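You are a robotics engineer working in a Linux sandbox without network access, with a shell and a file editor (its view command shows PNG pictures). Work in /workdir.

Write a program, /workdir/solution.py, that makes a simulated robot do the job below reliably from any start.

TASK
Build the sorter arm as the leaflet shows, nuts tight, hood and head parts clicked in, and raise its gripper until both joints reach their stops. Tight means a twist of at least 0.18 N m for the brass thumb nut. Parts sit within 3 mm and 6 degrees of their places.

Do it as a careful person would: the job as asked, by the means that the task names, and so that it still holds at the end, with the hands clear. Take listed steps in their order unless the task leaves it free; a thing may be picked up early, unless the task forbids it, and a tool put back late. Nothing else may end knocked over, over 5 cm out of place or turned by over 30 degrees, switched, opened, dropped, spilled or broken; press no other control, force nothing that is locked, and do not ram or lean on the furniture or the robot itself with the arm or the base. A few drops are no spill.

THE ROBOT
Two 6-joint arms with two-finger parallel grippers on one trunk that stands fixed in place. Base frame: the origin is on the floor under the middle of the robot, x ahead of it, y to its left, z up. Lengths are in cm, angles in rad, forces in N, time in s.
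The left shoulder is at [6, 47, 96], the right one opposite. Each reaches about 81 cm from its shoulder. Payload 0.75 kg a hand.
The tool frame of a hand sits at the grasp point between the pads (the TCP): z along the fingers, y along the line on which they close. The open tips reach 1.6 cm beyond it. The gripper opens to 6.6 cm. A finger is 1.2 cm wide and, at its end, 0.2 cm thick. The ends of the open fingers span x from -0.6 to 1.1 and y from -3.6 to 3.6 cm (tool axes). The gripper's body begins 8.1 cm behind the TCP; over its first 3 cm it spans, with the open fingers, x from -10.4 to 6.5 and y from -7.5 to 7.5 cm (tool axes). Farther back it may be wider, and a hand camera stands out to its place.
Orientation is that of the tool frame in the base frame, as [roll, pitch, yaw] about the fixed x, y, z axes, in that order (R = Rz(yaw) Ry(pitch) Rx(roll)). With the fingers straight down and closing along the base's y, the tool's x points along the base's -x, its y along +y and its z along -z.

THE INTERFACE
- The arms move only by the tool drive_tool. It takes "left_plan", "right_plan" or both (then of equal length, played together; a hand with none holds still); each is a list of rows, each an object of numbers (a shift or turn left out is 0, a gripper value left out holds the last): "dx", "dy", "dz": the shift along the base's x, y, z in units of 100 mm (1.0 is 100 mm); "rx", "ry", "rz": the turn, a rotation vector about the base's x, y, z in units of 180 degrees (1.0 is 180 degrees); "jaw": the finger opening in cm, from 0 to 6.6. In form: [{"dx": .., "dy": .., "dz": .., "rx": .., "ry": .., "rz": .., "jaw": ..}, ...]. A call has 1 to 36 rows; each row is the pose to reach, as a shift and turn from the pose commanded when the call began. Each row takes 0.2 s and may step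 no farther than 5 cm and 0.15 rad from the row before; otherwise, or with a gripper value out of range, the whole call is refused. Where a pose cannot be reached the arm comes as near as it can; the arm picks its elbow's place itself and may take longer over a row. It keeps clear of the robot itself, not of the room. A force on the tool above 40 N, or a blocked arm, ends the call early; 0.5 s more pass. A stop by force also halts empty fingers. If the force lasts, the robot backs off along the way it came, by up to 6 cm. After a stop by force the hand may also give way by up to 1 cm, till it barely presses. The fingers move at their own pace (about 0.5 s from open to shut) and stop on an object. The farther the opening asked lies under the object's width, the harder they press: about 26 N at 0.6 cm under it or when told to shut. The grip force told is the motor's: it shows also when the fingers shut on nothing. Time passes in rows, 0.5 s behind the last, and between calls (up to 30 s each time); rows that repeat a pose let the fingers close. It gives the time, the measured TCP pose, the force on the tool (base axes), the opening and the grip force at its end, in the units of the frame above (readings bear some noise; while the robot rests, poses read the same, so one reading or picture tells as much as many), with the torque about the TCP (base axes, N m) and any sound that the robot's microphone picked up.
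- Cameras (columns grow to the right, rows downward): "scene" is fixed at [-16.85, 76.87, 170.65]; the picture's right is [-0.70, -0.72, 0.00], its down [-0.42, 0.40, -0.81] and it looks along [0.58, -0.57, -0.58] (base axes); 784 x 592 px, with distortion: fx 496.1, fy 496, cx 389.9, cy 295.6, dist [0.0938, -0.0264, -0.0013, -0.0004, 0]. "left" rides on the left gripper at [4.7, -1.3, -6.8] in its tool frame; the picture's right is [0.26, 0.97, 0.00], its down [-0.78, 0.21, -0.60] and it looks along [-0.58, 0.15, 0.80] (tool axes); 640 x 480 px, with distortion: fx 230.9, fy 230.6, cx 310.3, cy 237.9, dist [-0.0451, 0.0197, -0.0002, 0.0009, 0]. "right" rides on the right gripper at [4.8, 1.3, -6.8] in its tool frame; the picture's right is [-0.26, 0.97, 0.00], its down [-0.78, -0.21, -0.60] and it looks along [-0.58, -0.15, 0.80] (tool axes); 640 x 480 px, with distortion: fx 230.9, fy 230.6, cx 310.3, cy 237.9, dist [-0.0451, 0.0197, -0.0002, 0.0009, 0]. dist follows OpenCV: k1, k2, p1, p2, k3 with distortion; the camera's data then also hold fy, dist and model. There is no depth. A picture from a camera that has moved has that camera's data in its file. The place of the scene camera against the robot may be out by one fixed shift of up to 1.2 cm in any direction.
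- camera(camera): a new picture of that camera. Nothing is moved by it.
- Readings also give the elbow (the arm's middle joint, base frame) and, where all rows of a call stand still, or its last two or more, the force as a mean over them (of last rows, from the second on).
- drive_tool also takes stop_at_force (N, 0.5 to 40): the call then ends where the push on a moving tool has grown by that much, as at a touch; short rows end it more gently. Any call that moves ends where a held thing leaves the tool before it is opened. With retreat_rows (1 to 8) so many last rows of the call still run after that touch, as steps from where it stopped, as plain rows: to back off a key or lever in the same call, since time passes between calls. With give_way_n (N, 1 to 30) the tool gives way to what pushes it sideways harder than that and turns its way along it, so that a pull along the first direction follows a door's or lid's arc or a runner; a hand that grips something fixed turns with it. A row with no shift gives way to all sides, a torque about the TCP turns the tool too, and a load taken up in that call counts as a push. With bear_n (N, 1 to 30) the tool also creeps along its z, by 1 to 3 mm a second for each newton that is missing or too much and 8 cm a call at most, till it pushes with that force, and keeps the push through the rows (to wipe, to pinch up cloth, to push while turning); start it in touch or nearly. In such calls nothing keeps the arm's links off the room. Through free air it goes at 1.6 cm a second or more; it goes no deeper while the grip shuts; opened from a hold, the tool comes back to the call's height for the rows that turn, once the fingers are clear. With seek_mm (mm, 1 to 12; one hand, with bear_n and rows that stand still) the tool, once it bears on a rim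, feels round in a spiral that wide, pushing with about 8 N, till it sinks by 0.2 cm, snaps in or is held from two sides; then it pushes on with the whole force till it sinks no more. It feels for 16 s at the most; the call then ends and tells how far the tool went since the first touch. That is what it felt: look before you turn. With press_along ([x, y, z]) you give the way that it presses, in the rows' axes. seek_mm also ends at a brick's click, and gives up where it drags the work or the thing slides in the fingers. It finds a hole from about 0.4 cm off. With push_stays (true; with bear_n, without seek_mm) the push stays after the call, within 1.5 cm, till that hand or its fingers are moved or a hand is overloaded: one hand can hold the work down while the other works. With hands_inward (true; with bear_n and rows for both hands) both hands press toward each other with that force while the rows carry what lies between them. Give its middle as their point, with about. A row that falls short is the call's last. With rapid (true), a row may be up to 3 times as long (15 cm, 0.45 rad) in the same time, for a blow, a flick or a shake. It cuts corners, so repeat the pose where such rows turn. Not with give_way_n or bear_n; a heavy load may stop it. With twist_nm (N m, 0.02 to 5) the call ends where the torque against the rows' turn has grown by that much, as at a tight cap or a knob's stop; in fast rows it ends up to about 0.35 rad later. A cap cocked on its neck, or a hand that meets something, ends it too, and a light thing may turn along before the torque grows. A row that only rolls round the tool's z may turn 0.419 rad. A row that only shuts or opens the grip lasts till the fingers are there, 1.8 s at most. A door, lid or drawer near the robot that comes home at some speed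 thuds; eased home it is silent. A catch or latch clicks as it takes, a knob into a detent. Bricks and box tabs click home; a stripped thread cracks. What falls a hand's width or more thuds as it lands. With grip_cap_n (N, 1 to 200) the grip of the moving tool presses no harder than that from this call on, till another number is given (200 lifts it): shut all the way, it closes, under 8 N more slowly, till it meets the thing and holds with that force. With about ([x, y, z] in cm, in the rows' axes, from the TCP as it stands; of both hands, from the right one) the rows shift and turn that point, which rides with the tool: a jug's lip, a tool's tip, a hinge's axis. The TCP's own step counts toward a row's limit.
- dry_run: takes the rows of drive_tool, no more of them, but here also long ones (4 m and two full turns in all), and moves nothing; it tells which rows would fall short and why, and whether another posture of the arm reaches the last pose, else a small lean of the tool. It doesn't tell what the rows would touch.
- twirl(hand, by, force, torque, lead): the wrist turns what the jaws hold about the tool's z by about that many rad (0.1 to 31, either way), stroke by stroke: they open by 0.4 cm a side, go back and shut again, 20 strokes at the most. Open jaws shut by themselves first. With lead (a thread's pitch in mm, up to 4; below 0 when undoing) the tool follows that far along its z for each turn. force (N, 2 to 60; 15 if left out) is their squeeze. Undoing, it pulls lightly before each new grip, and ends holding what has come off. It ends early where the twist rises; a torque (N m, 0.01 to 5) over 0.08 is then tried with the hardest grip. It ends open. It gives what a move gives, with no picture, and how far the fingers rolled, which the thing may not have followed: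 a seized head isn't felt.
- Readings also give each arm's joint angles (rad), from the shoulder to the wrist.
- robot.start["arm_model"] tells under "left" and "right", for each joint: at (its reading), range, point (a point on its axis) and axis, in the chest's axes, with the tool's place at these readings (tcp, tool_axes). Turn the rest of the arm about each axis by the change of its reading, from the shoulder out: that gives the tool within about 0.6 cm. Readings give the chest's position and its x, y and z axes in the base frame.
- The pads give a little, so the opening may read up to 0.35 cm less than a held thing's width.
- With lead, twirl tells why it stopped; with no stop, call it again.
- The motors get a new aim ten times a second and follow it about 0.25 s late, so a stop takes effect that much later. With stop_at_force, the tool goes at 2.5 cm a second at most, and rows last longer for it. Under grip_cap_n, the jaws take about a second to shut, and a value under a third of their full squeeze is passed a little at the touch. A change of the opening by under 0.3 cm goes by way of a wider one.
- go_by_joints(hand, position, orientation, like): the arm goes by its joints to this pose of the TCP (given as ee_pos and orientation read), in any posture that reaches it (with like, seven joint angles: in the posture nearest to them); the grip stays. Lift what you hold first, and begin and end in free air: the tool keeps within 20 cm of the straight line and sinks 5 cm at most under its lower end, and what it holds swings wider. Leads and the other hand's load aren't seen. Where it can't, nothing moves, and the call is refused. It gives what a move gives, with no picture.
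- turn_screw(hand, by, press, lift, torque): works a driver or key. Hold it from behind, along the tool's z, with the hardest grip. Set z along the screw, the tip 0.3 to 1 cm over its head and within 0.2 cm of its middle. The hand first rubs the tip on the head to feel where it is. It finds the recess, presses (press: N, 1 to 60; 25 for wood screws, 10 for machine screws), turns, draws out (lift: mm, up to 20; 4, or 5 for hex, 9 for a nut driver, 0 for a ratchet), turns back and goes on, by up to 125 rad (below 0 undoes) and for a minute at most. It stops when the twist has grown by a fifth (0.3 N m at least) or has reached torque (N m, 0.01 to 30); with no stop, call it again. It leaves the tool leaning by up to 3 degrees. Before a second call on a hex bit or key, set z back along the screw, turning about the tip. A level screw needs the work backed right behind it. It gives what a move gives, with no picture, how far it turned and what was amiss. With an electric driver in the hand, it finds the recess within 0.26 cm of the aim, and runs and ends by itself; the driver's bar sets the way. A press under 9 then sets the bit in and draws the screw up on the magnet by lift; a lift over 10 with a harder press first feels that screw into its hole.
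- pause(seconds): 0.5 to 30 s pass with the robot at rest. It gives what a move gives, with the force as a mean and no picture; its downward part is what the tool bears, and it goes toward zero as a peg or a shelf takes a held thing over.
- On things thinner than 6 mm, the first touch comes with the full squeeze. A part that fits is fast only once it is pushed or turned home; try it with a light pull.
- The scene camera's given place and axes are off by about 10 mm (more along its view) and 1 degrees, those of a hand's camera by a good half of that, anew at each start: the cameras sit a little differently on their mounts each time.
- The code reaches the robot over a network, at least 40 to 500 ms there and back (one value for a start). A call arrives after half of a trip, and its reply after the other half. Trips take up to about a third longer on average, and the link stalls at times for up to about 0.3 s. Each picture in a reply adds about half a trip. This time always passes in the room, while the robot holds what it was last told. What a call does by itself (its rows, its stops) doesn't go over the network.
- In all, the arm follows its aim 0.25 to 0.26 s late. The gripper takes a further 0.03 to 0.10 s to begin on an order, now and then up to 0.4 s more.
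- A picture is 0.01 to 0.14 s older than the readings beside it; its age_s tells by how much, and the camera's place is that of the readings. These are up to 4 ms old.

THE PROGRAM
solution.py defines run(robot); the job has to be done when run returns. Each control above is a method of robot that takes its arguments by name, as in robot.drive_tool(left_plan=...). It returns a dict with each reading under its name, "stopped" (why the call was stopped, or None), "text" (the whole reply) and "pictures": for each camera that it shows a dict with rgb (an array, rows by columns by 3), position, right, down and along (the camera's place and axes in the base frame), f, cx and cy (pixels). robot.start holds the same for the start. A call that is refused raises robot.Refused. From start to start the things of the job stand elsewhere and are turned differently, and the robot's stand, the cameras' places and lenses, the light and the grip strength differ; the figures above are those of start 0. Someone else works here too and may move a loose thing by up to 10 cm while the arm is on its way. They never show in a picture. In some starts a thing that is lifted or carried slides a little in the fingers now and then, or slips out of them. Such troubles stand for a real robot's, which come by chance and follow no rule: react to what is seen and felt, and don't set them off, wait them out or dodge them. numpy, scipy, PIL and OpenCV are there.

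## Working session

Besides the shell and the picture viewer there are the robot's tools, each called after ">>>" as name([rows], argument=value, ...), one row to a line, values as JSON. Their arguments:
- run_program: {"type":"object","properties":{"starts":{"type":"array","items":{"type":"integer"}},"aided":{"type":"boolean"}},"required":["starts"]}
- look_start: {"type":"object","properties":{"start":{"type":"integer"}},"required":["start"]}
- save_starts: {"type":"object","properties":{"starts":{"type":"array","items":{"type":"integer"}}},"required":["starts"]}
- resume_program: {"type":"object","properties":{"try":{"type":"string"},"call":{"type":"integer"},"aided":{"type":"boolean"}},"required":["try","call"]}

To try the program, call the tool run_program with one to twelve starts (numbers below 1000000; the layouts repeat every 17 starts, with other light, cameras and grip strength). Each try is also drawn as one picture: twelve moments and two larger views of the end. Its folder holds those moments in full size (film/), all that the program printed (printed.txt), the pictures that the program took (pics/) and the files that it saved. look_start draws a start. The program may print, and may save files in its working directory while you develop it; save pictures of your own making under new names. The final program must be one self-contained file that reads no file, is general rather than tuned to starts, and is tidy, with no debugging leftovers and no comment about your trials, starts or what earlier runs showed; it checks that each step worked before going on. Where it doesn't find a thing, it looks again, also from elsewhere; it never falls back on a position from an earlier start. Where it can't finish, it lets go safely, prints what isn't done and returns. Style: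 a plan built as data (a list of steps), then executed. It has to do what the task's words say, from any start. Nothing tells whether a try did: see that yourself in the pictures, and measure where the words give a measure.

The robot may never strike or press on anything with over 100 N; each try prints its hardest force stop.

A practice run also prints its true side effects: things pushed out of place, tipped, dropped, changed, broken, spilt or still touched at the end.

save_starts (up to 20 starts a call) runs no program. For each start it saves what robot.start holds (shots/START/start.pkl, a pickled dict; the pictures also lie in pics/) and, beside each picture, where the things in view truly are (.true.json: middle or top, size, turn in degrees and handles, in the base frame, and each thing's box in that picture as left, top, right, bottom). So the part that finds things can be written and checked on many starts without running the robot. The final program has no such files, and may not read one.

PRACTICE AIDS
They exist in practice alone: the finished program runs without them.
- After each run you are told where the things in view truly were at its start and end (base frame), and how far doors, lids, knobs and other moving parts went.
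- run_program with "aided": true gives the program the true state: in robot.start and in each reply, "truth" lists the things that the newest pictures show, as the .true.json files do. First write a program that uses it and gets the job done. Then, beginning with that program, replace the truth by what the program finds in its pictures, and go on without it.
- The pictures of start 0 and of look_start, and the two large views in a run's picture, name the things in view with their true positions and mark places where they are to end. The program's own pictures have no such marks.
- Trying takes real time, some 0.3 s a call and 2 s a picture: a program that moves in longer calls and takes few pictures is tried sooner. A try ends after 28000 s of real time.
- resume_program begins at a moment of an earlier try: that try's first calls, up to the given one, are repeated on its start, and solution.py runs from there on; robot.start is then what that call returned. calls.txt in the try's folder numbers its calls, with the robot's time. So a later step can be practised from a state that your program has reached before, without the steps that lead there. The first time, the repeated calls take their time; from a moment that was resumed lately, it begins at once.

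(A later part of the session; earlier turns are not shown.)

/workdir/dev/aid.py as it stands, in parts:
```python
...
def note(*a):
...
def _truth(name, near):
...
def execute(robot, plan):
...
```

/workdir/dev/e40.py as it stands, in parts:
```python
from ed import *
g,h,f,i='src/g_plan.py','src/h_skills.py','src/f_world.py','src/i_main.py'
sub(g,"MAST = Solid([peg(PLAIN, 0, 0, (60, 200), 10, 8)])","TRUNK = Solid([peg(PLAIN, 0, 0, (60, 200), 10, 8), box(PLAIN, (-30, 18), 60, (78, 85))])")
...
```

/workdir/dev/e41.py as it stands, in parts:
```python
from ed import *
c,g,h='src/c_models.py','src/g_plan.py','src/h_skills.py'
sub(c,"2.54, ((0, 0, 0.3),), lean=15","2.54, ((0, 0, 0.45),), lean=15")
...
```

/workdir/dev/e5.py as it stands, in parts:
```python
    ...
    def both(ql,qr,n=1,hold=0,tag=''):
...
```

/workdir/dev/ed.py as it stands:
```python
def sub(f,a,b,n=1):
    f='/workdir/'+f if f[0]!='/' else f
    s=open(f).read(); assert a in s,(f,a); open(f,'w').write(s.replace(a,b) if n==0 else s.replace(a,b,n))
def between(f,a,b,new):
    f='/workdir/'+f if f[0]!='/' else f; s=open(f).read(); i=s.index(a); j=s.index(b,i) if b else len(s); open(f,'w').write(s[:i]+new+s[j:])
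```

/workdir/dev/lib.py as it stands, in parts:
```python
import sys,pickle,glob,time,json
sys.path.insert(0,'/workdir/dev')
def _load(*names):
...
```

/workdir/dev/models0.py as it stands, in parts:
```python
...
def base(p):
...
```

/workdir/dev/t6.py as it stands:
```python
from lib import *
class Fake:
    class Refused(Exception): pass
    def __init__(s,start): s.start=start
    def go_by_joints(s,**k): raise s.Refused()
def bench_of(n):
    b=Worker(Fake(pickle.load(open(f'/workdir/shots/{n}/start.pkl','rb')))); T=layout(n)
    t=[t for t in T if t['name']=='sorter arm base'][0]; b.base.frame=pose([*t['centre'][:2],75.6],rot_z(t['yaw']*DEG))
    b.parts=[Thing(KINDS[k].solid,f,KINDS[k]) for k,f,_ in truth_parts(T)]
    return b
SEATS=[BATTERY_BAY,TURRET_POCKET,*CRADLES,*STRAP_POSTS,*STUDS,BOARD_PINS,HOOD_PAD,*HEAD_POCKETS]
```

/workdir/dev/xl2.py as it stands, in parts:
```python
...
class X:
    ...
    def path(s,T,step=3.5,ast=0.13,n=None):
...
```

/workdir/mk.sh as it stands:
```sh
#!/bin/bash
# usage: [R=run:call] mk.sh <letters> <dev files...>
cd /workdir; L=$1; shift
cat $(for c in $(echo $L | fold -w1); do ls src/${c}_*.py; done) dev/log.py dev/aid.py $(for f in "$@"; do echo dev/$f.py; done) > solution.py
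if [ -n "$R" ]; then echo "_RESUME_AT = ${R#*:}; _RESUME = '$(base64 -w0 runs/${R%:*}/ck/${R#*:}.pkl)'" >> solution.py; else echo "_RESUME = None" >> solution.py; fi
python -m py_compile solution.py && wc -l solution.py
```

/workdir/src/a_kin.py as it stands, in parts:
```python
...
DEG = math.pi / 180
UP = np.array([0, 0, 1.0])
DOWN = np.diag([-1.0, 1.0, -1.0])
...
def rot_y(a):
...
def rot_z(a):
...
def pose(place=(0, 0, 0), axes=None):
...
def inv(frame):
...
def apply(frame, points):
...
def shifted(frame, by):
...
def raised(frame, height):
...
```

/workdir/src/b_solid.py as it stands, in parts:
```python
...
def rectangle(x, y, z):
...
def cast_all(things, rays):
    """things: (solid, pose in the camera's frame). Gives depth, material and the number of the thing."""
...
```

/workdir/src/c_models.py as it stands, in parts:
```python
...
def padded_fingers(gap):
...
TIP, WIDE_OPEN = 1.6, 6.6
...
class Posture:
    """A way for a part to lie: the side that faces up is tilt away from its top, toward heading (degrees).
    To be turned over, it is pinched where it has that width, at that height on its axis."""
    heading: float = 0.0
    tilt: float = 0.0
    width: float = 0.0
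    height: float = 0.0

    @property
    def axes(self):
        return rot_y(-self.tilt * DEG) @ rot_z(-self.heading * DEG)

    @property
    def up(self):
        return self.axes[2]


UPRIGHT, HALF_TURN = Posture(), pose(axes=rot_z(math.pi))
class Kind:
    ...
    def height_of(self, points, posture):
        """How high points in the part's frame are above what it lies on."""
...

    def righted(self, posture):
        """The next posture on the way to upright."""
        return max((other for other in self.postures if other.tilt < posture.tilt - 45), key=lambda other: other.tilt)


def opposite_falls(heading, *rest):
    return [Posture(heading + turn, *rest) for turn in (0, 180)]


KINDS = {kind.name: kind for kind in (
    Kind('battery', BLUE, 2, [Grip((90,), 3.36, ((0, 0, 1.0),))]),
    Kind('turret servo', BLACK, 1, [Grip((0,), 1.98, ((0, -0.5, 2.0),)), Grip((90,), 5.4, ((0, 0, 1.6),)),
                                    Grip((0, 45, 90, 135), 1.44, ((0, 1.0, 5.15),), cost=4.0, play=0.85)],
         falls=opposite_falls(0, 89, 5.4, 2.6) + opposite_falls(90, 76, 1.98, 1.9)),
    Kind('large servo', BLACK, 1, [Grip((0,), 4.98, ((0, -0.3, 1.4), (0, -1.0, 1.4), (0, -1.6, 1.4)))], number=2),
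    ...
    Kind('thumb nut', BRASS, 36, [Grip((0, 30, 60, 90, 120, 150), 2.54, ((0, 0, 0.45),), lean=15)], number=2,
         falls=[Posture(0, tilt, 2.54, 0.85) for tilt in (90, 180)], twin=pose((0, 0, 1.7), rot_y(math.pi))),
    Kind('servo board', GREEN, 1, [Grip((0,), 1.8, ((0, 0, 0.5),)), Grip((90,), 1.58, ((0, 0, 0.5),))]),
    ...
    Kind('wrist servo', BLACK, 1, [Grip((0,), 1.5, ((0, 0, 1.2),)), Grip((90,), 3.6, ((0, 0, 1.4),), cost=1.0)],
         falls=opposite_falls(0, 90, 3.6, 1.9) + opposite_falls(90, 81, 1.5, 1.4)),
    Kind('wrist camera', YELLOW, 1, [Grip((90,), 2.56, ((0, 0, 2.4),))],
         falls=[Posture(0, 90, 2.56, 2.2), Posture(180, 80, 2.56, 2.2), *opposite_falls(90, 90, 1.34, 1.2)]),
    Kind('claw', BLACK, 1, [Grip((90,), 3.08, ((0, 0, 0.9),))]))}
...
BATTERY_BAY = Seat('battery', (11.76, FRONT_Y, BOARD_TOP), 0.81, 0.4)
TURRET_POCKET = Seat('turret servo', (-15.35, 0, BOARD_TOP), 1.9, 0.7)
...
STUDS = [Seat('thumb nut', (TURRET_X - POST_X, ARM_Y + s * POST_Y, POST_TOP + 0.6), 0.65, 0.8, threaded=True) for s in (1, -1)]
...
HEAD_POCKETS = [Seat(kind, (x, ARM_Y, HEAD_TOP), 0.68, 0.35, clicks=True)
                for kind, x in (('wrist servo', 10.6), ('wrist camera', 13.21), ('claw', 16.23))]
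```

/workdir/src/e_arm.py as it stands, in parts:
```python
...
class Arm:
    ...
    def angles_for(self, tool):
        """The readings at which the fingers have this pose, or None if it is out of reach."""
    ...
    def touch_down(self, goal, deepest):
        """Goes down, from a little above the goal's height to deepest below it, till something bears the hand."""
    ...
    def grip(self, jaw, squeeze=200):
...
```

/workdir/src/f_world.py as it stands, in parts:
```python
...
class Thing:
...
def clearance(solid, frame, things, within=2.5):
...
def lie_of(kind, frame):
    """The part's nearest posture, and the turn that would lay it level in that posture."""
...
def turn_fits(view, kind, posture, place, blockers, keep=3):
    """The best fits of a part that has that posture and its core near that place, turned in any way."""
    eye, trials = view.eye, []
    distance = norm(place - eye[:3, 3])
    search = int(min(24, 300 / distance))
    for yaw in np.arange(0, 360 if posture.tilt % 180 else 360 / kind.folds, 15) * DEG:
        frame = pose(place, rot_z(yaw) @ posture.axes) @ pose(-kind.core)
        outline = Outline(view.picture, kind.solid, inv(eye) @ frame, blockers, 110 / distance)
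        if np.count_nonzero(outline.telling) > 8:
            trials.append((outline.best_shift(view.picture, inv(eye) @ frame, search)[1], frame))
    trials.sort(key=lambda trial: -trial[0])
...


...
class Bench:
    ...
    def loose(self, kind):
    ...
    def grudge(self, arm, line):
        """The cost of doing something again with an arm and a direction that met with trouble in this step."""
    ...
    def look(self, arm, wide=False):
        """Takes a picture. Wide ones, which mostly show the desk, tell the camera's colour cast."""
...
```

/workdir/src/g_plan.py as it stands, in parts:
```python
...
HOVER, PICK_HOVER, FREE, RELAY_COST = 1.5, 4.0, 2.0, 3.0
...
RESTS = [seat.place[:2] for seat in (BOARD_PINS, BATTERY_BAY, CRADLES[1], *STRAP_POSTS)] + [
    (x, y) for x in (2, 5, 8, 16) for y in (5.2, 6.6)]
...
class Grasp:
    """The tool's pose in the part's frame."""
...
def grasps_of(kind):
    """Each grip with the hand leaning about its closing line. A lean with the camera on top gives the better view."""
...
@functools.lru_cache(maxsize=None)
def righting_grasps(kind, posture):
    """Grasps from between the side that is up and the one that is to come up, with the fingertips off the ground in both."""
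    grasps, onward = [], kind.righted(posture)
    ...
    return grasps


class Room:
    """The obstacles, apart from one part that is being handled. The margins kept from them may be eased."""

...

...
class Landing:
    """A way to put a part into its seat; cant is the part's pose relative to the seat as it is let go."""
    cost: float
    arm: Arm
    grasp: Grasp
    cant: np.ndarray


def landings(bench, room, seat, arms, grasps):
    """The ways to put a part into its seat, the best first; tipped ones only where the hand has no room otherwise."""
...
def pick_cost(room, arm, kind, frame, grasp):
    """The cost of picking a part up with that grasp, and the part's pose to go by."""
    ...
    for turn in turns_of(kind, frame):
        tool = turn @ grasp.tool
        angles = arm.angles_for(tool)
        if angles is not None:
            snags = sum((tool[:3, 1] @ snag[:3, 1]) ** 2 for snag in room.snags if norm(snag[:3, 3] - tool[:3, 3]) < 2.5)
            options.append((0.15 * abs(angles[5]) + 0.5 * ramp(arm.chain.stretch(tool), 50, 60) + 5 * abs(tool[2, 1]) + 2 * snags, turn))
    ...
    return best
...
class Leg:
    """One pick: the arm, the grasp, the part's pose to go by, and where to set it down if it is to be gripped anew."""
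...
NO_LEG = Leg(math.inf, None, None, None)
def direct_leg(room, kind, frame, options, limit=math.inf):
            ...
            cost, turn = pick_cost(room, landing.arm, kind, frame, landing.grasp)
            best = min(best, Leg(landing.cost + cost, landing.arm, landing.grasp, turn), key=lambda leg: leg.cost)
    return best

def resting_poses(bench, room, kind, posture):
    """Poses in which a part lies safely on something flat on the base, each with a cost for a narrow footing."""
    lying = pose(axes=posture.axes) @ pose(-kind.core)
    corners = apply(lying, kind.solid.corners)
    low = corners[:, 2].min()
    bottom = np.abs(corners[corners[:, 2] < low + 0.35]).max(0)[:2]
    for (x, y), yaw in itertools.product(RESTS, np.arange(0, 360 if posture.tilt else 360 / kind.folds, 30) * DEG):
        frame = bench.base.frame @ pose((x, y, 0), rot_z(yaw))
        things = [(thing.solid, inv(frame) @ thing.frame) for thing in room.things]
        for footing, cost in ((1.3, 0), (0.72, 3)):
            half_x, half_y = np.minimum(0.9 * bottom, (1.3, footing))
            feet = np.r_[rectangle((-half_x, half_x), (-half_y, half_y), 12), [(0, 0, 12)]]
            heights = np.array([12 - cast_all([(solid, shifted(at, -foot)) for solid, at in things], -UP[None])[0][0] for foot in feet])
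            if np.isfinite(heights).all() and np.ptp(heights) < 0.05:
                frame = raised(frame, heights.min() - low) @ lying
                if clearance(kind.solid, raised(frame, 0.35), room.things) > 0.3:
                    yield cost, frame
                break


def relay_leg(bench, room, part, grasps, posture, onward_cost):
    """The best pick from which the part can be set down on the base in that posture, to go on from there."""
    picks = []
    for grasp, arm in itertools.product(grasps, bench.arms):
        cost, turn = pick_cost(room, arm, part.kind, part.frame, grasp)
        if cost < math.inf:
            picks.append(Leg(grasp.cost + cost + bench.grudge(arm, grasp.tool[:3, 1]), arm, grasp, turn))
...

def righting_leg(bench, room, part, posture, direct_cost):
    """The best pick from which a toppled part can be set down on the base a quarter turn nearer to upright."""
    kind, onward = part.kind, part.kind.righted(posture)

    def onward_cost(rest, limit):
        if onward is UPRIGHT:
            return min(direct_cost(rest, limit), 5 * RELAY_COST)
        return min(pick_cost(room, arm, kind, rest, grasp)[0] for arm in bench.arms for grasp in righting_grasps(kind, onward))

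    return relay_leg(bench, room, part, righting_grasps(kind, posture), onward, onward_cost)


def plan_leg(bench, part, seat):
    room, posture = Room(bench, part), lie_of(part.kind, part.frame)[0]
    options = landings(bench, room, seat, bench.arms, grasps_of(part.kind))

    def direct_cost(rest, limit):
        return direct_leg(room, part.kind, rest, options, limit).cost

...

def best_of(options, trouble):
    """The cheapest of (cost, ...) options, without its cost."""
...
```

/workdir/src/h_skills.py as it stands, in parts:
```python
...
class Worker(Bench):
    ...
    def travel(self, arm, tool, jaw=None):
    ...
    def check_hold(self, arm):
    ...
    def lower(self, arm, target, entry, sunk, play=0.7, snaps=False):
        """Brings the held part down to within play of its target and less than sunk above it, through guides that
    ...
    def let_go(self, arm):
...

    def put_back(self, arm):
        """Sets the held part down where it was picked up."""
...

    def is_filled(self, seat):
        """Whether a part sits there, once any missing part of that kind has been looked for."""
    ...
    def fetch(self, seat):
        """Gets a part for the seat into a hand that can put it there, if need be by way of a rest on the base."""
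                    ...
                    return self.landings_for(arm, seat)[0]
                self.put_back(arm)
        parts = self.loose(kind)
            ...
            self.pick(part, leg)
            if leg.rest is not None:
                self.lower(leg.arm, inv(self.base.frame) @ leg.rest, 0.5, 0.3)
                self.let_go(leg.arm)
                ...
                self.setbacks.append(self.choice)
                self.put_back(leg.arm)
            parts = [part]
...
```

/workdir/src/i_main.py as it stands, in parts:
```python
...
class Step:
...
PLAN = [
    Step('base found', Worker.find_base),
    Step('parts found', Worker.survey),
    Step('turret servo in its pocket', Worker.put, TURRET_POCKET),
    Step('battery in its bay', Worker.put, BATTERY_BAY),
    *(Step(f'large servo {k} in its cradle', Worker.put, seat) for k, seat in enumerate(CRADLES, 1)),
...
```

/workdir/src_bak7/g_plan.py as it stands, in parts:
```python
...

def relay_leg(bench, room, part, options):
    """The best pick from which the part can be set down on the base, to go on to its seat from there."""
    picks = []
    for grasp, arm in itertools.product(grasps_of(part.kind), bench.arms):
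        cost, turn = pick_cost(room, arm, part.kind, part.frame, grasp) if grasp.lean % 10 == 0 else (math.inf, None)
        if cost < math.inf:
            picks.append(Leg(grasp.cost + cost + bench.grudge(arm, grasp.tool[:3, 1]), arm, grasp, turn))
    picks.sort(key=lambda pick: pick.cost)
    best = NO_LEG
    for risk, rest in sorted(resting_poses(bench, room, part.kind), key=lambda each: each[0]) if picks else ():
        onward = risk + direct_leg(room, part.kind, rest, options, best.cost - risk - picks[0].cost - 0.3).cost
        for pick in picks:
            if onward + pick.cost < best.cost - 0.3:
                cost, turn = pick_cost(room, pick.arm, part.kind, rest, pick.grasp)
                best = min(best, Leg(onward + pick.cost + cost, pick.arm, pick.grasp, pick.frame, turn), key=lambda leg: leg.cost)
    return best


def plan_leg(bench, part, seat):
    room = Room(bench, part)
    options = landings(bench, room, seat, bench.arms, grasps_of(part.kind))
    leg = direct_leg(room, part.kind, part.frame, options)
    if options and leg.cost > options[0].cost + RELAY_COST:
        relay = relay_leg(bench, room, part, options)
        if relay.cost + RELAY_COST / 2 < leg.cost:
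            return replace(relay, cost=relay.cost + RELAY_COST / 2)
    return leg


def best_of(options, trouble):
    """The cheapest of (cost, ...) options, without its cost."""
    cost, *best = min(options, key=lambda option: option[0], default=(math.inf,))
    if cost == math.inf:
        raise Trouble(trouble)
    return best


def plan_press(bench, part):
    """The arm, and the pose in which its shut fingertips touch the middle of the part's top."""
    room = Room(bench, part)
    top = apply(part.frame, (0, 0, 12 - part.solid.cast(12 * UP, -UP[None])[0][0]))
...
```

```bash
cd /workdir; cat > /tmp/e2.py <<'E'
import sys; sys.path.insert(0,'/workdir/dev')
from ed import *
f='src/g_plan.py'
between(f,"def righting_grasps(","class Room:",'''def turning_grasps(kind, posture, onward):
    """Grasps from between the side that is up and the one that is to come up, with the fingertips off the ground in both."""
    grasps = []
    for flip, offset in itertools.product((0, 180), (-30, -15, 0, 15, 30) if onward is posture else (-10, -5, 0, 5, 10)):
        lean = round((posture.tilt + onward.tilt) / 2) + offset
        axes = rot_z(posture.heading * DEG) @ rot_y(lean * DEG) @ DOWN @ rot_z(flip * DEG)
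        tool = pose((0, 0, posture.height), axes) @ pose((-0.25, 0, 0.5 - TIP))
        for each in (posture, onward):
            tool = shifted(tool, max(0, 0.15 - kind.height_of(apply(tool, padded_fingers(posture.width).corners), each).min()) * each.up)
        grasps.append(Grasp(tool, posture.width, 0.25, lean, abs(offset) / 45))
    return grasps


''')
between(f,"def righting_leg(","def plan_leg(",'''def righting_leg(bench, room, part, posture, direct_cost):
    """The best pick from which a toppled part can be set down on the base a quarter turn nearer to upright,
    or else as it lies, but facing so that this can be done next."""
    kind = part.kind

    def leg_to(onward):
        def onward_cost(rest, limit):
            if onward is UPRIGHT:
                return min(direct_cost(rest, limit), 5 * RELAY_COST)
            grasps = turning_grasps(kind, onward, kind.righted(onward))
            return min(pick_cost(room, arm, kind, rest, grasp)[0] for arm in bench.arms for grasp in grasps)
        return relay_leg(bench, room, part, turning_grasps(kind, posture, onward), onward, onward_cost)

    leg = leg_to(kind.righted(posture))
    return leg if leg.cost < math.inf else leg_to(posture)


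''')
sub(f,"    lying = pose(axes=posture.axes) @ pose(-kind.core)\n","    lying = pose(axes=posture.axes) @ pose(-posture.height * UP)\n")
sub(f,"    bottom = np.abs(corners[corners[:, 2] < low + 0.35]).max(0)[:2]\n","    bottom = corners[corners[:, 2] < low + 0.35].max(0)[:2] if posture is UPRIGHT else np.full(2, 2.0)\n")
sub(f,"np.arange(0, 360 if posture.tilt else 360 / kind.folds, 30)","np.arange(0, 360 if posture.tilt % 180 else 360 / kind.folds, 30)")
E
python /tmp/e2.py; cd dev; (timeout 550 python t10.py 0 4 > /tmp/a.txt 2>&1 &  timeout 550 python t10.py 5 15 11 > /tmp/b.txt 2>&1; wait); cat /tmp/a.txt /tmp/b.txt | grep -v "^  wrist.*[0-9]: [rl][0-9]*=[0-9.]*>([-0-9,]*) [rl][-0-9]*=[0-9.]*$"
```

```text
0
  turret servo 0/89: NONE(0.8)
  turret servo 180/89: r49=2.6>(12,-6) l-20=1.6
  turret servo 90/76: r38=6.1>(2,-6) l20=5.4
  turret servo 270/76: r38=5.9>(2,-6) l30=5.3
  thumb nut 0/90: l50=4.2[10s]>(-9,-5) l0=0.4
  thumb nut 0/180: l145=7.3[27s]>(-10,-5) l55=7.8[9s]>(-9,-5) l0=0.4
  thumb nut 0/90: l55=4.1[11s]>(-9,-5) l0=0.0
  thumb nut 0/180: l145=7.6[25s]>(-10,-5) l55=7.4[11s]>(-9,-5) l0=0.0
  wrist camera 180/80: r35=19.4>(12,-6) NONE(0.0)
4
  turret servo 0/89: l44=6.9>(-9,-4) l0=3.4>(-9,-5) l-20=1.1
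  turret servo 180/89: r74=4.7>(15,3) r54=21.0>(16,7) r-30=6.0>(12,-6) l-20=1.5
  turret servo 90/76: r38=5.2>(2,-6) l15=4.6
  turret servo 270/76: r38=5.5>(2,-6) l30=5.2
  thumb nut 0/90: l50=3.5[19s]>(-9,-5) l0=0.0
  thumb nut 0/180: l145=7.4[38s]>(-10,-5) l55=7.3[20s]>(-9,-5) l0=0.0
  thumb nut 0/90: l50=3.6[22s]>(-9,-5) l0=0.0
  thumb nut 0/180: l145=7.4[40s]>(-10,-5) l55=7.3[21s]>(-9,-5) l0=0.0
  wrist servo 0/90: r75=5.1>(2,-4) r50=3.3>(12,-6) r-15=1.6
  wrist servo 180/90: r75=4.2>(2,-4) r45=5.5>(12,-6) r6=2.4
5
  turret servo 0/89: r54=10.1>(2,-6) l20=8.8
  turret servo 180/89: r54=7.0>(2,-6) l25=5.8
  turret servo 90/76: r38=15.5>(2,-6) l20=8.5>(-9,-5) l-20=1.1
  turret servo 270/76: r38=5.8>(2,-6) l30=5.5
  thumb nut 0/90: l50=6.5>(-9,-5) l-10=2.4
  thumb nut 0/180: l145=7.6[25s]>(-10,-5) r55=10.2>(-9,-5) l-10=2.4
  thumb nut 0/90: l90=3.9[25s]>(-8,-5) l45=3.8>(-9,-5) l0=0.3
  thumb nut 0/180: l145=7.6[25s]>(-10,-5) r55=8.2>(-9,-5) l0=0.3
15
  turret servo 0/89: NONE(1.5)
  turret servo 180/89: r59=6.2[12s]>(9,3) l59=5.1[12s]>(16,3) l74=2.1[12s]>(16,3) l74=2.1[11s]>(16,3) l74=2.1[11s]>(16,3)
  turret servo 90/76: r76=2.3>(-8,-3) r38=7.9[9s]>(8,5) l30=5.8
  turret servo 270/76: r61=1.4[12s]>(-8,-3) r28=8.6[9s]>(5,7) r-20=5.8>(-9,7) r-20=1.1
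  thumb nut 0/90: l50=2.4[17s]>(12,-6) l3=1.2
  thumb nut 0/180: l180=1.6[64s]>(12,-6) l125=8.7[59s]>(-8,7) r45=3.6[33s]>(-9,7) r0=0.1
  thumb nut 0/90: l55=4.2[17s]>(-9,7) r0=0.1
```

```bash
cd /workdir; cat > /tmp/e3.py <<'E'
import sys; sys.path.insert(0,'/workdir/dev')
from ed import *
f='src/c_models.py'
between(f,'''    """A way for a part to lie:''',"    @property\n    def axes",'''    """A way for a part to lie: the side that faces up is tilt away from its top, toward heading (degrees).
    To be turned over, it is pinched across the heading: (width, spot, play) for each place."""
    heading: float = 0.0
    tilt: float = 0.0
    pinches: tuple = ()

''')
between(f,"def opposite_falls(","KINDS = {",'''def opposite_falls(heading, tilt, *pinches):
    return [Posture(heading + turn, tilt, pinches) for turn in (0, 180)]


''')
sub(f,"falls=opposite_falls(0, 89, 5.4, 2.6) + opposite_falls(90, 76, 1.98, 1.9))","falls=opposite_falls(0, 89, (5.4, (0, 0, 2.6), 0.2), (1.44, (0, 1.0, 5.55), 0.95)) + opposite_falls(90, 76, (1.98, (0, 0, 1.9), 0.2)))")
sub(f,"falls=[Posture(0, tilt, 2.54, 0.85) for tilt in (90, 180)]","falls=[Posture(0, tilt, ((2.54, (0, 0, 0.85), 0.2),)) for tilt in (90, 180)]")
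sub(f,"falls=opposite_falls(0, 90, 3.6, 1.9) + opposite_falls(90, 81, 1.5, 1.4))","falls=opposite_falls(0, 90, (3.6, (0, 0, 1.9), 0.2)) + opposite_falls(90, 81, (1.5, (0, 0, 1.4), 0.2)))")
sub(f,"falls=[Posture(0, 90, 2.56, 2.2), Posture(180, 80, 2.56, 2.2), *opposite_falls(90, 90, 1.34, 1.2)])",
"falls=[Posture(heading, tilt, ((2.56, (0, 0, 2.2), 0.2),)) for heading, tilt in ((0, 90), (180, 80))] + opposite_falls(\n             90, 90, (1.34, (0, 0, 1.2), 0.55)))")
f='src/g_plan.py'
between(f,"    grasps = []\n    for flip, offset in","class Room:",'''    grasps, offsets = [], (-30, -15, 0, 15, 30) if onward is posture else (-10, -5, 0, 5, 10)
    for (width, spot, play), flip, offset in itertools.product(posture.pinches, (0, 180), offsets):
        lean = round((posture.tilt + onward.tilt) / 2) + offset
        axes = rot_z(posture.heading * DEG) @ rot_y(lean * DEG) @ DOWN @ rot_z(flip * DEG)
        tool = pose(spot, axes) @ pose((-0.25, 0, 0.5 - TIP))
        for each in (posture, onward):
            tool = shifted(tool, max(0, 0.15 - kind.height_of(apply(tool, padded_fingers(width).corners), each).min()) * each.up)
        grasps.append(Grasp(tool, width, play, lean, abs(offset) / 45 + play))
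    return grasps


''')
sub(f,'''    """A way to put a part into its seat; cant is the part's pose relative to the seat as it is let go."""
    cost: float
    arm: Arm
    grasp: Grasp
    cant: np.ndarray
''','''    """A way to set a part down: into its seat, with the pose cant relative to it, or at a rest to be gripped anew."""
    cost: float
    arm: Arm
    grasp: Grasp
    cant: np.ndarray = None
    rest: np.ndarray = None
''')
sub(f,"Leg(landing.cost + cost, landing.arm, landing.grasp, turn), key","Leg(landing.cost + cost, landing.arm, landing.grasp, turn, landing.rest), key")
sub(f,"    lying = pose(axes=posture.axes) @ pose(-posture.height * UP)\n","    lying = pose() if posture is UPRIGHT else inv(pose(posture.pinches[0][1], posture.axes.T))\n")
between(f,"def relay_leg(","def best_of(",'''def relay_leg(bench, room, part, options):
    """The best pick from which the part can be set down on the base, to go on to its seat from there."""
    picks = []
    for grasp, arm in itertools.product(grasps_of(part.kind), bench.arms):
        cost, turn = pick_cost(room, arm, part.kind, part.frame, grasp) if grasp.lean % 10 == 0 else (math.inf, None)
        if cost < math.inf:
            picks.append(Leg(grasp.cost + cost + bench.grudge(arm, grasp.tool[:3, 1]), arm, grasp, turn))
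    picks.sort(key=lambda pick: pick.cost)
    best = NO_LEG
    for risk, rest in sorted(resting_poses(bench, room, part.kind, UPRIGHT), key=lambda each: each[0]) if picks else ():
        onward = risk + direct_leg(room, part.kind, rest, options, best.cost - risk - picks[0].cost - 0.3).cost
        for pick in picks:
            if onward + pick.cost < best.cost - 0.3:
                cost, turn = pick_cost(room, pick.arm, part.kind, rest, pick.grasp)
                best = min(best, Leg(onward + pick.cost + cost, pick.arm, pick.grasp, pick.frame, turn), key=lambda leg: leg.cost)
    return best


def turning_landings(bench, room, kind, posture, onward, options):
    """The ways to set a toppled part down on the base in the posture onward, to go on from there by one of the options."""
    rests = sorted(((risk + direct_leg(room, kind, rest, options).cost, rest)
                    for risk, rest in resting_poses(bench, room, kind, onward)), key=lambda each: each[0])
    found = []
    for arm, grasp in itertools.product(bench.arms, turning_grasps(kind, posture, onward)):
        best, own = Landing(math.inf, arm, grasp), grasp.cost + bench.grudge(arm, grasp.tool[:3, 1]) + RELAY_COST
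        for later, rest in rests:
            if own + later < best.cost - 0.5:
                cost, turn = pick_cost(room, arm, kind, rest, grasp)
                best = min(best, Landing(own + later + cost, arm, grasp, rest=turn), key=lambda landing: landing.cost)
        found.append(best)
    return sorted(found, key=lambda landing: landing.cost)


def righting_landings(bench, room, kind, posture, options):
    """The ways to set a toppled part down a quarter turn nearer to upright."""
    onward = kind.righted(posture)
    options = options if onward is UPRIGHT else righting_landings(bench, room, kind, onward, options)
    return turning_landings(bench, room, kind, posture, onward, options)


def plan_leg(bench, part, seat):
    room, kind, posture = Room(bench, part), part.kind, lie_of(part.kind, part.frame)[0]
    options = landings(bench, room, seat, bench.arms, grasps_of(kind))
    if posture is not UPRIGHT:
        options = righting_landings(bench, room, kind, posture, options)
    leg = direct_leg(room, kind, part.frame, options)
    if options and leg.cost > options[0].cost + RELAY_COST:
        if posture is UPRIGHT:
            relay = relay_leg(bench, room, part, options)
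        else:
            relay = direct_leg(room, kind, part.frame, turning_landings(bench, room, kind, posture, posture, options))
        if relay.cost + RELAY_COST / 2 < leg.cost:
            return replace(relay, cost=relay.cost + RELAY_COST / 2)
    return leg


''')
E
python /tmp/e3.py; cd dev; (timeout 570 python t10.py 0 4 > /tmp/a.txt 2>&1 &  timeout 570 python t10.py 15 11 > /tmp/b.txt 2>&1; wait); cat /tmp/a.txt /tmp/b.txt | grep -v "^  wrist.*[0-9]: [rl][0-9]*=[0-9.]*>([-0-9,]*) [rl][-0-9]*=[0-9.]*$"
```

```text
0
  turret servo 0/89: NONE(0.8)
  turret servo 180/89: r49=5.8>(12,-6) l-20=1.6
  turret servo 90/76: r38=9.3>(2,-6) l20=5.4
  turret servo 270/76: r38=9.1>(2,-6) l30=5.3
  thumb nut 0/90: l50=7.4[15s]>(-9,-5) l0=0.4
  thumb nut 0/180: l145=17.6[42s]>(-10,-5) l55=10.9[44s]>(-9,-5) l0=0.4
  thumb nut 0/90: l55=7.3[21s]>(-9,-5) l0=0.0
  thumb nut 0/180: l140=17.4[48s]>(-10,-5) l55=10.6[46s]>(-9,-5) l0=0.0
  wrist camera 180/80: r65=16.7>(12,-4) l50=10.5>(12,-6) r25=5.2
4
  turret servo 0/89: l44=10.1[11s]>(-9,-4) l0=3.4>(-9,-5) l-20=1.1
  turret servo 180/89: r89=13.1[14s]>(13,7) r49=6.1[10s]>(12,-6) l-20=1.5
  turret servo 90/76: r38=8.4[9s]>(2,-6) l15=4.6
  turret servo 270/76: r38=8.9[9s]>(2,-6) r20=5.1>(12,-6) l-20=1.5
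  thumb nut 0/90: l50=6.7[27s]>(-9,-5) l0=0.0
  thumb nut 0/180: l140=17.4[74s]>(-10,-5) l55=10.6[70s]>(12,-6) l-6=2.1
  thumb nut 0/90: l50=6.8[26s]>(-9,-5) l0=0.0
15
  turret servo 0/89: NONE(1.5)
  turret servo 180/89: NONE(2.5)
  turret servo 90/76: r61=16.8[15s]>(-8,-3) r38=11.1[11s]>(8,5) l30=5.8
  turret servo 270/76: r61=17.4[16s]>(-8,-3) r28=11.8[11s]>(5,7) r-20=5.8>(-9,7) r-20=1.1
  thumb nut 0/90: l50=5.6[42s]>(12,-6) l3=1.2
  thumb nut 0/180: l180=23.8[114s]>(12,-6) l125=18.4[110s]>(-8,7) r35=6.6[39s]>(-9,7) r0=0.1
  thumb nut 0/90: l55=7.4[15s]>(-9,7) r0=0.1
```

```bash
cd /workdir/dev; cat > t11.py <<'E'
from t6 import *
for n,pi in ((15,1),(0,1)):
    b=bench_of(n); k=KINDS['turret servo']; p=b.loose(k)[0]; home=p.frame; posture=k.postures[pi]; room=Room(b,p)
    o=landings(b,room,TURRET_POCKET,b.arms,grasps_of(k)); r=righting_landings(b,room,k,posture,o); t=turning_landings(b,room,k,posture,posture,r)
    print(n,home[:3,3],len(o),[f'{l.arm.side[0]}{l.grasp.lean}/{l.grasp.width}={l.cost:.0f}' for l in r if l.cost<99],'\n  ',[f'{l.arm.side[0]}{l.grasp.lean}/{l.grasp.width}={l.cost:.0f}' for l in t if l.cost<99])
    for yaw in range(0,360,30):
        f=pose(np.r_[home[:2,3],75.4+k.height_of(k.core,posture)],rot_z(yaw*DEG)@posture.axes)@pose(-k.core)
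        print('   ',yaw,f'{clearance(p.solid,f,room.things):.1f} {direct_leg(room,k,f,r).cost:.1f} {direct_leg(room,k,f,t).cost:.1f}',sum(pick_cost(room,a,k,f,g)[0]<99 for a in b.arms for g in turning_grasps(k,posture,posture)),end=' |')
    print()
E
timeout 300 python t11.py
```

```text
15 [ 35.4 -20.6  75.4] 143 ['r34/1.44=9', 'l34/1.44=9', 'r34/1.44=9', 'l39/1.44=10', 'l34/1.44=10', 'l39/1.44=10', 'l44/1.44=10', 'l44/1.44=10', 'l34/5.4=10', 'l49/1.44=10', 'l54/1.44=10', 'l49/1.44=10', 'l54/1.44=11', 'l39/5.4=11', 'r54/1.44=11', 'r54/1.44=11', 'r49/1.44=11', 'r49/1.44=11', 'l44/5.4=12', 'r44/1.44=12', 'r44/1.44=12', 'r39/1.44=13', 'r39/1.44=13'] 
   ['l59/1.44=15', 'l59/1.44=16', 'l74/1.44=17', 'l74/1.44=18', 'l89/1.44=18', 'l89/1.44=19']
    0 0.9 inf inf 9 |    30 -0.2 inf inf 10 |    60 0.8 inf inf 4 |    90 0.3 inf inf 8 |    120 0.3 inf inf 7 |    150 1.2 inf inf 9 |    180 0.6 inf inf 12 |    210 -0.3 inf inf 6 |    240 1.2 inf inf 15 |    270 1.5 inf inf 10 |    300 1.5 inf inf 13 |    330 1.0 inf inf 10 |
0 [ 46.5 -15.   75.4] 128 ['l44/5.4=7', 'l44/5.4=8', 'l39/5.4=8', 'l39/5.4=8', 'l49/5.4=8', 'l34/5.4=8', 'l49/5.4=8', 'l34/5.4=8', 'l54/5.4=8', 'l54/5.4=8', 'l44/1.44=8', 'l44/1.44=8', 'l49/1.44=8', 'l39/1.44=8', 'l39/1.44=8', 'l54/1.44=8', 'l49/1.44=8', 'l34/1.44=8', 'l34/1.44=9', 'l54/1.44=9', 'r44/5.4=9', 'r44/5.4=9', 'r49/5.4=9', 'r49/5.4=9', 'r39/5.4=9', 'r39/5.4=9', 'r54/5.4=9', 'r34/5.4=9', 'r34/5.4=9', 'r44/1.44=10', 'r44/1.44=10', 'r49/1.44=10', 'r54/1.44=10', 'r49/1.44=10', 'r39/1.44=10', 'r39/1.44=10', 'r54/1.44=10', 'r34/1.44=10', 'r34/1.44=10', 'r54/5.4=11'] 
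   ['r59/1.44=16', 'r59/1.44=16']
    0 0.6 9.6 15.8 18 |    30 0.1 10.1 15.7 8 |    60 -0.4 10.2 15.8 7 |    90 -0.7 9.9 inf 10 |    120 -0.8 12.4 inf 8 |    150 -0.3 inf inf 0 |    180 0.4 inf inf 8 |    210 0.7 inf inf 10 |    240 0.9 inf inf 10 |    270 2.2 inf inf 13 |    300 1.0 9.6 19.0 12 |    330 0.7 8.9 15.9 16 |
```

```bash
cd /workdir; cat > /tmp/e4.py <<'E'
import sys; sys.path.insert(0,'/workdir/dev')
from ed import *
f='src/c_models.py'
sub(f,'''    def righted(self, posture):''','''    def lying(self, posture, step):
        """The poses in that posture on the ground over the origin, step degrees of yaw apart."""
        frame = pose() if posture is UPRIGHT else inv(pose(posture.pinches[0][1], posture.axes.T))
        frame = raised(frame, -apply(frame, self.solid.corners)[:, 2].min())
        return [pose(axes=rot_z(yaw * DEG)) @ frame for yaw in np.arange(0, 360 if posture.tilt % 180 else 360 / self.folds, step)]

    def righted(self, posture):''')
f='src/f_world.py'
sub(f,"""    for yaw in np.arange(0, 360 if posture.tilt % 180 else 360 / kind.folds, 15) * DEG:
        frame = pose(place, rot_z(yaw) @ posture.axes) @ pose(-kind.core)
""","""    for lying in kind.lying(posture, 15):
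        frame = pose(place, lying[:3, :3]) @ pose(-kind.core)
""")
f='src/g_plan.py'
between(f,"def resting_poses(","def relay_leg(",'''def resting_poses(bench, room, kind, posture):
    """Poses in which a part lies safely on something flat on the base, each with a cost for a narrow footing."""
    bottom = kind.solid.corners[kind.solid.corners[:, 2] < 0.35].max(0)[:2] if posture is UPRIGHT else np.full(2, 2.0)
    for (x, y), lying in itertools.product(RESTS, kind.lying(posture, 30)):
        frame = bench.base.frame @ pose((x, y, 0), lying[:3, :3] @ posture.axes.T)
        things = [(thing.solid, inv(frame) @ thing.frame) for thing in room.things]
        for footing, cost in ((1.3, 0), (0.72, 3)):
            half_x, half_y = np.minimum(0.9 * bottom, (1.3, footing))
            feet = np.r_[rectangle((-half_x, half_x), (-half_y, half_y), 12), [(0, 0, 12)]]
            heights = np.array([12 - cast_all([(solid, shifted(at, -foot)) for solid, at in things], -UP[None])[0][0] for foot in feet])
            if np.isfinite(heights).all() and np.ptp(heights) < 0.05:
                frame = bench.base.frame @ shifted(lying, (x, y, heights.min()))
                if clearance(kind.solid, raised(frame, 0.35), room.things) > 0.3:
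                    yield cost, frame
                break


def desk_poses(room, part, posture):
    """Poses in that posture at the place where the part lies, if that is on the desk or a tray; each with a cost."""
    corners = apply(part.frame, part.solid.corners)
    place = np.r_[(corners.min(0) + corners.max(0))[:2] / 2, corners[:, 2].min()]
    frames = [shifted(lying, place) for lying in part.kind.lying(posture, 30) if place[2] < room.desk + 1.0]
    return [(2.0, frame) for frame in frames if clearance(part.solid, frame, room.things) > 0.3]


''')
between(f,"def turning_landings(","    found = []\n    for arm, grasp in itertools.product(bench.arms, turning",'''def turning_landings(bench, room, part, posture, onward, options):
    """The ways to set a toppled part down in the posture onward, to go on from there by one of the options."""
    kind = part.kind
    rests = [*resting_poses(bench, room, kind, onward), *desk_poses(room, part, onward)]
    rests = sorted(((risk + direct_leg(room, kind, rest, options).cost, rest) for risk, rest in rests), key=lambda each: each[0])
''')
between(f,"def righting_landings(","def plan_leg(",'''def righting_landings(bench, room, part, posture, options):
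    """The ways to set a toppled part down a quarter turn nearer to upright."""
    onward = part.kind.righted(posture)
    options = options if onward is UPRIGHT else righting_landings(bench, room, part, onward, options)
    return turning_landings(bench, room, part, posture, onward, options)


''')
sub(f,"righting_landings(bench, room, kind, posture, options)\n    leg","righting_landings(bench, room, part, posture, options)\n    leg")
sub(f,"turning_landings(bench, room, kind, posture, posture, options)","turning_landings(bench, room, part, posture, posture, options)")
# cheap reject before IK
sub(f,"""        tool = turn @ grasp.tool
        angles = arm.angles_for(tool)
        if angles is not None:
            snags""","""        tool = turn @ grasp.tool
        angles = arm.angles_for(tool) if tool[2, 2] < -0.3 else None
        if angles is not None:
            snags""")
f='src/h_skills.py'
between(f,"    def put_back(self, arm):","    def is_filled",'''    def set_down(self, arm, frame):
        """Sets the held part down in about that pose."""
        goal = frame @ inv(arm.in_hand)
        self.travel(arm, raised(goal, 2.0))
        self.check_hold(arm)
        arm.touch_down(raised(goal, 0.2), 1.2)
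        self.let_go(arm)

''')
sub(f,"self.put_back(arm)","self.set_down(arm, self.origin)",0)
sub(f,"self.put_back(leg.arm)","self.set_down(leg.arm, self.origin)")
sub(f,"""            if leg.rest is not None:
                self.lower(""","""            if leg.rest is not None and clearance(part.solid, leg.rest, [Thing(self.landmarks, self.base.frame)]) > 0.3:
                self.set_down(leg.arm, leg.rest)
            elif leg.rest is not None:
                self.lower(""")
E
python /tmp/e4.py; grep -n "put_back" src/*.py dev/aid.py; cd dev; (timeout 400 python t10.py 0 > /tmp/a.txt 2>&1 &  timeout 400 python t10.py 15 > /tmp/b.txt 2>&1; wait); cat /tmp/a.txt /tmp/b.txt | grep -v "^  wrist.*[0-9]: [rl][0-9]*=[0-9.]*>([-0-9,]*) [rl][-0-9]*=[0-9.]*$"; cat p4.py l1.py | head -30
```

```text
0
  turret servo 0/89: r89=18.5>(22,-3) r54=9.6>(12,-6) l20=5.6
  turret servo 180/89: r49=5.8>(12,-6) l-20=1.6
  turret servo 90/76: r38=9.3>(2,-6) l20=5.4
  turret servo 270/76: r43=9.0>(26,-7) l-45=3.1
  thumb nut 0/90: l50=7.4[12s]>(-9,-5) l0=0.4
  thumb nut 0/180: l145=17.6[33s]>(-10,-5) l55=10.9[28s]>(-9,-5) l0=0.4
  thumb nut 0/90: l55=7.3[16s]>(-9,-5) l0=0.0
  thumb nut 0/180: l140=17.4[34s]>(-10,-5) l55=10.6[32s]>(-9,-5) l0=0.0
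15
  turret servo 0/89: r89=14.9[14s]>(-21,-5) r49=7.9[10s]>(-23,-4) r-20=2.0
  turret servo 180/89: r89=14.8[14s]>(-23,0) r49=7.8[10s]>(-24,-2) r-20=1.1
  turret servo 90/76: r48=8.4[9s]>(-27,-4) r-20=1.0
  turret servo 270/76: r38=7.4[10s]>(-26,-1) r-20=1.0
  thumb nut 0/90: l50=5.6[34s]>(12,-6) l3=1.2
  thumb nut 0/180: l180=17.6[77s]>(12,-6) l125=18.4[69s]>(-8,7) r35=6.6[31s]>(-9,7) r0=0.1
  thumb nut 0/90: l55=7.4[12s]>(-9,7) r0=0.1


def run(robot):
    execute(robot, PLAN[:4])


def run(robot):
    execute(robot, PLAN[:2] + PLAN[-8:])
```

```bash
cd /workdir; cat > dev/mis.py <<'E'


def _lay(w, part, old, new, rng, drop=0.0):
    kind, room = part.kind, Room(w, part)
    grasps = turning_grasps(kind, new, old)
    rests = desk_poses(room, part, new); best = (math.inf,)
    for arm, grasp in itertools.product(w.arms, grasps):
        cost, turn = pick_cost(room, arm, kind, part.frame, grasp)
        if cost < math.inf and cost < best[0]:
            for _, rest in rests:
                c2, t2 = pick_cost(room, arm, kind, rest, grasp)
                best = min(best, (cost + c2 + grasp.cost + rng.uniform(0, 0.5), Leg(0, arm, grasp, turn, t2)), key=lambda e: e[0])
    if best[0] == math.inf: return False
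    leg = best[1]; note('LAY', kind.name, new, leg.arm.side, leg.grasp.lean, leg.grasp.width)
    w.pick(part, leg); w.set_down(leg.arm, leg.rest)
    w.look(leg.arm); note('LAID', _truth(kind.name, part.frame[:3, 3]))
    return True

def _forget(w, part):
    w.parts.remove(part); w.lost_at = part.frame[:3, 3] + (2, -1, 0)

def topple(w, seat):
    rng = np.random.default_rng(int(w.robot.start['left_ee_pos'][0] * 100) + len(seat.kind))
    kind = KINDS[seat.kind]
    if w.is_filled(seat) or w.attempt > 1: return
    part = w.loose(kind)[0]
    if kind.folds > 1:
        if _lay(w, part, UPRIGHT, kind.postures[1], rng):
            _lay(w, part, kind.postures[1], kind.postures[2], rng)
    else:
        for k in rng.permutation(4):
            if _lay(w, part, UPRIGHT, kind.postures[1 + k], rng): break
    _forget(w, part)

def only_fetch(w, seat):
    w.is_filled(seat)
    part = next(p for p in w.loose(KINDS[seat.kind]) if p.astray)
    others = [p for p in w.loose(part.kind) if p is not part]
    loose = w.loose; w.loose = lambda kind: [p for p in loose(kind) if p not in others]
    try: arm = w.fetch(seat).arm
    finally: del w.loose
    w.look(arm); note('FETCHED', _truth(part.kind.name, part.frame[:3, 3]))
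    w.set_down(arm, w.origin)

def drop_on_base(w, seat):
    if w.attempt > 1: return
    rng = np.random.default_rng(int(w.robot.start['left_ee_pos'][0] * 100) + len(seat.kind))
    w.is_filled(seat); arm = w.fetch(seat).arm; part = arm.held; room = Room(w, part)
    for _ in range(300):
        frame = w.base.frame @ pose((rng.uniform(-4, 16), rng.uniform(-7, 7), rng.uniform(3.5, 6)), rot_z(rng.uniform(0, 6.3)))
        if clearance(part.solid, frame, room.things) > 0.8 and room.cost(arm, frame @ inv(arm.in_hand), arm.grasp.wide, 3, 0.5) < 2: break
    w.travel(arm, frame @ inv(arm.in_hand)); arm.grip(arm.grasp.wide); arm.held = None; part.frame = frame
    w.look(arm); note('DROPPED', _truth(part.kind.name, frame[:3, 3]), (inv(w.base.frame) @ frame)[:3, 3])
    _forget(w, part)

def run(robot):
    execute(robot, PLAN[:2] + [Step('topple', topple, TURRET_POCKET), PLAN[2], Step('drop', drop_on_base, BATTERY_BAY), PLAN[3],
                               Step('topple', topple, STUDS[0]), Step('nut', only_fetch, STUDS[0]),
                               Step('topple', topple, HEAD_POCKETS[0]), Step('ws', Worker.put, HEAD_POCKETS[0]),
                               Step('topple', topple, HEAD_POCKETS[1]), Step('wc', Worker.put, HEAD_POCKETS[1])])
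E
./mk.sh abcdefghi mis
```

```text
2617 solution.py
```

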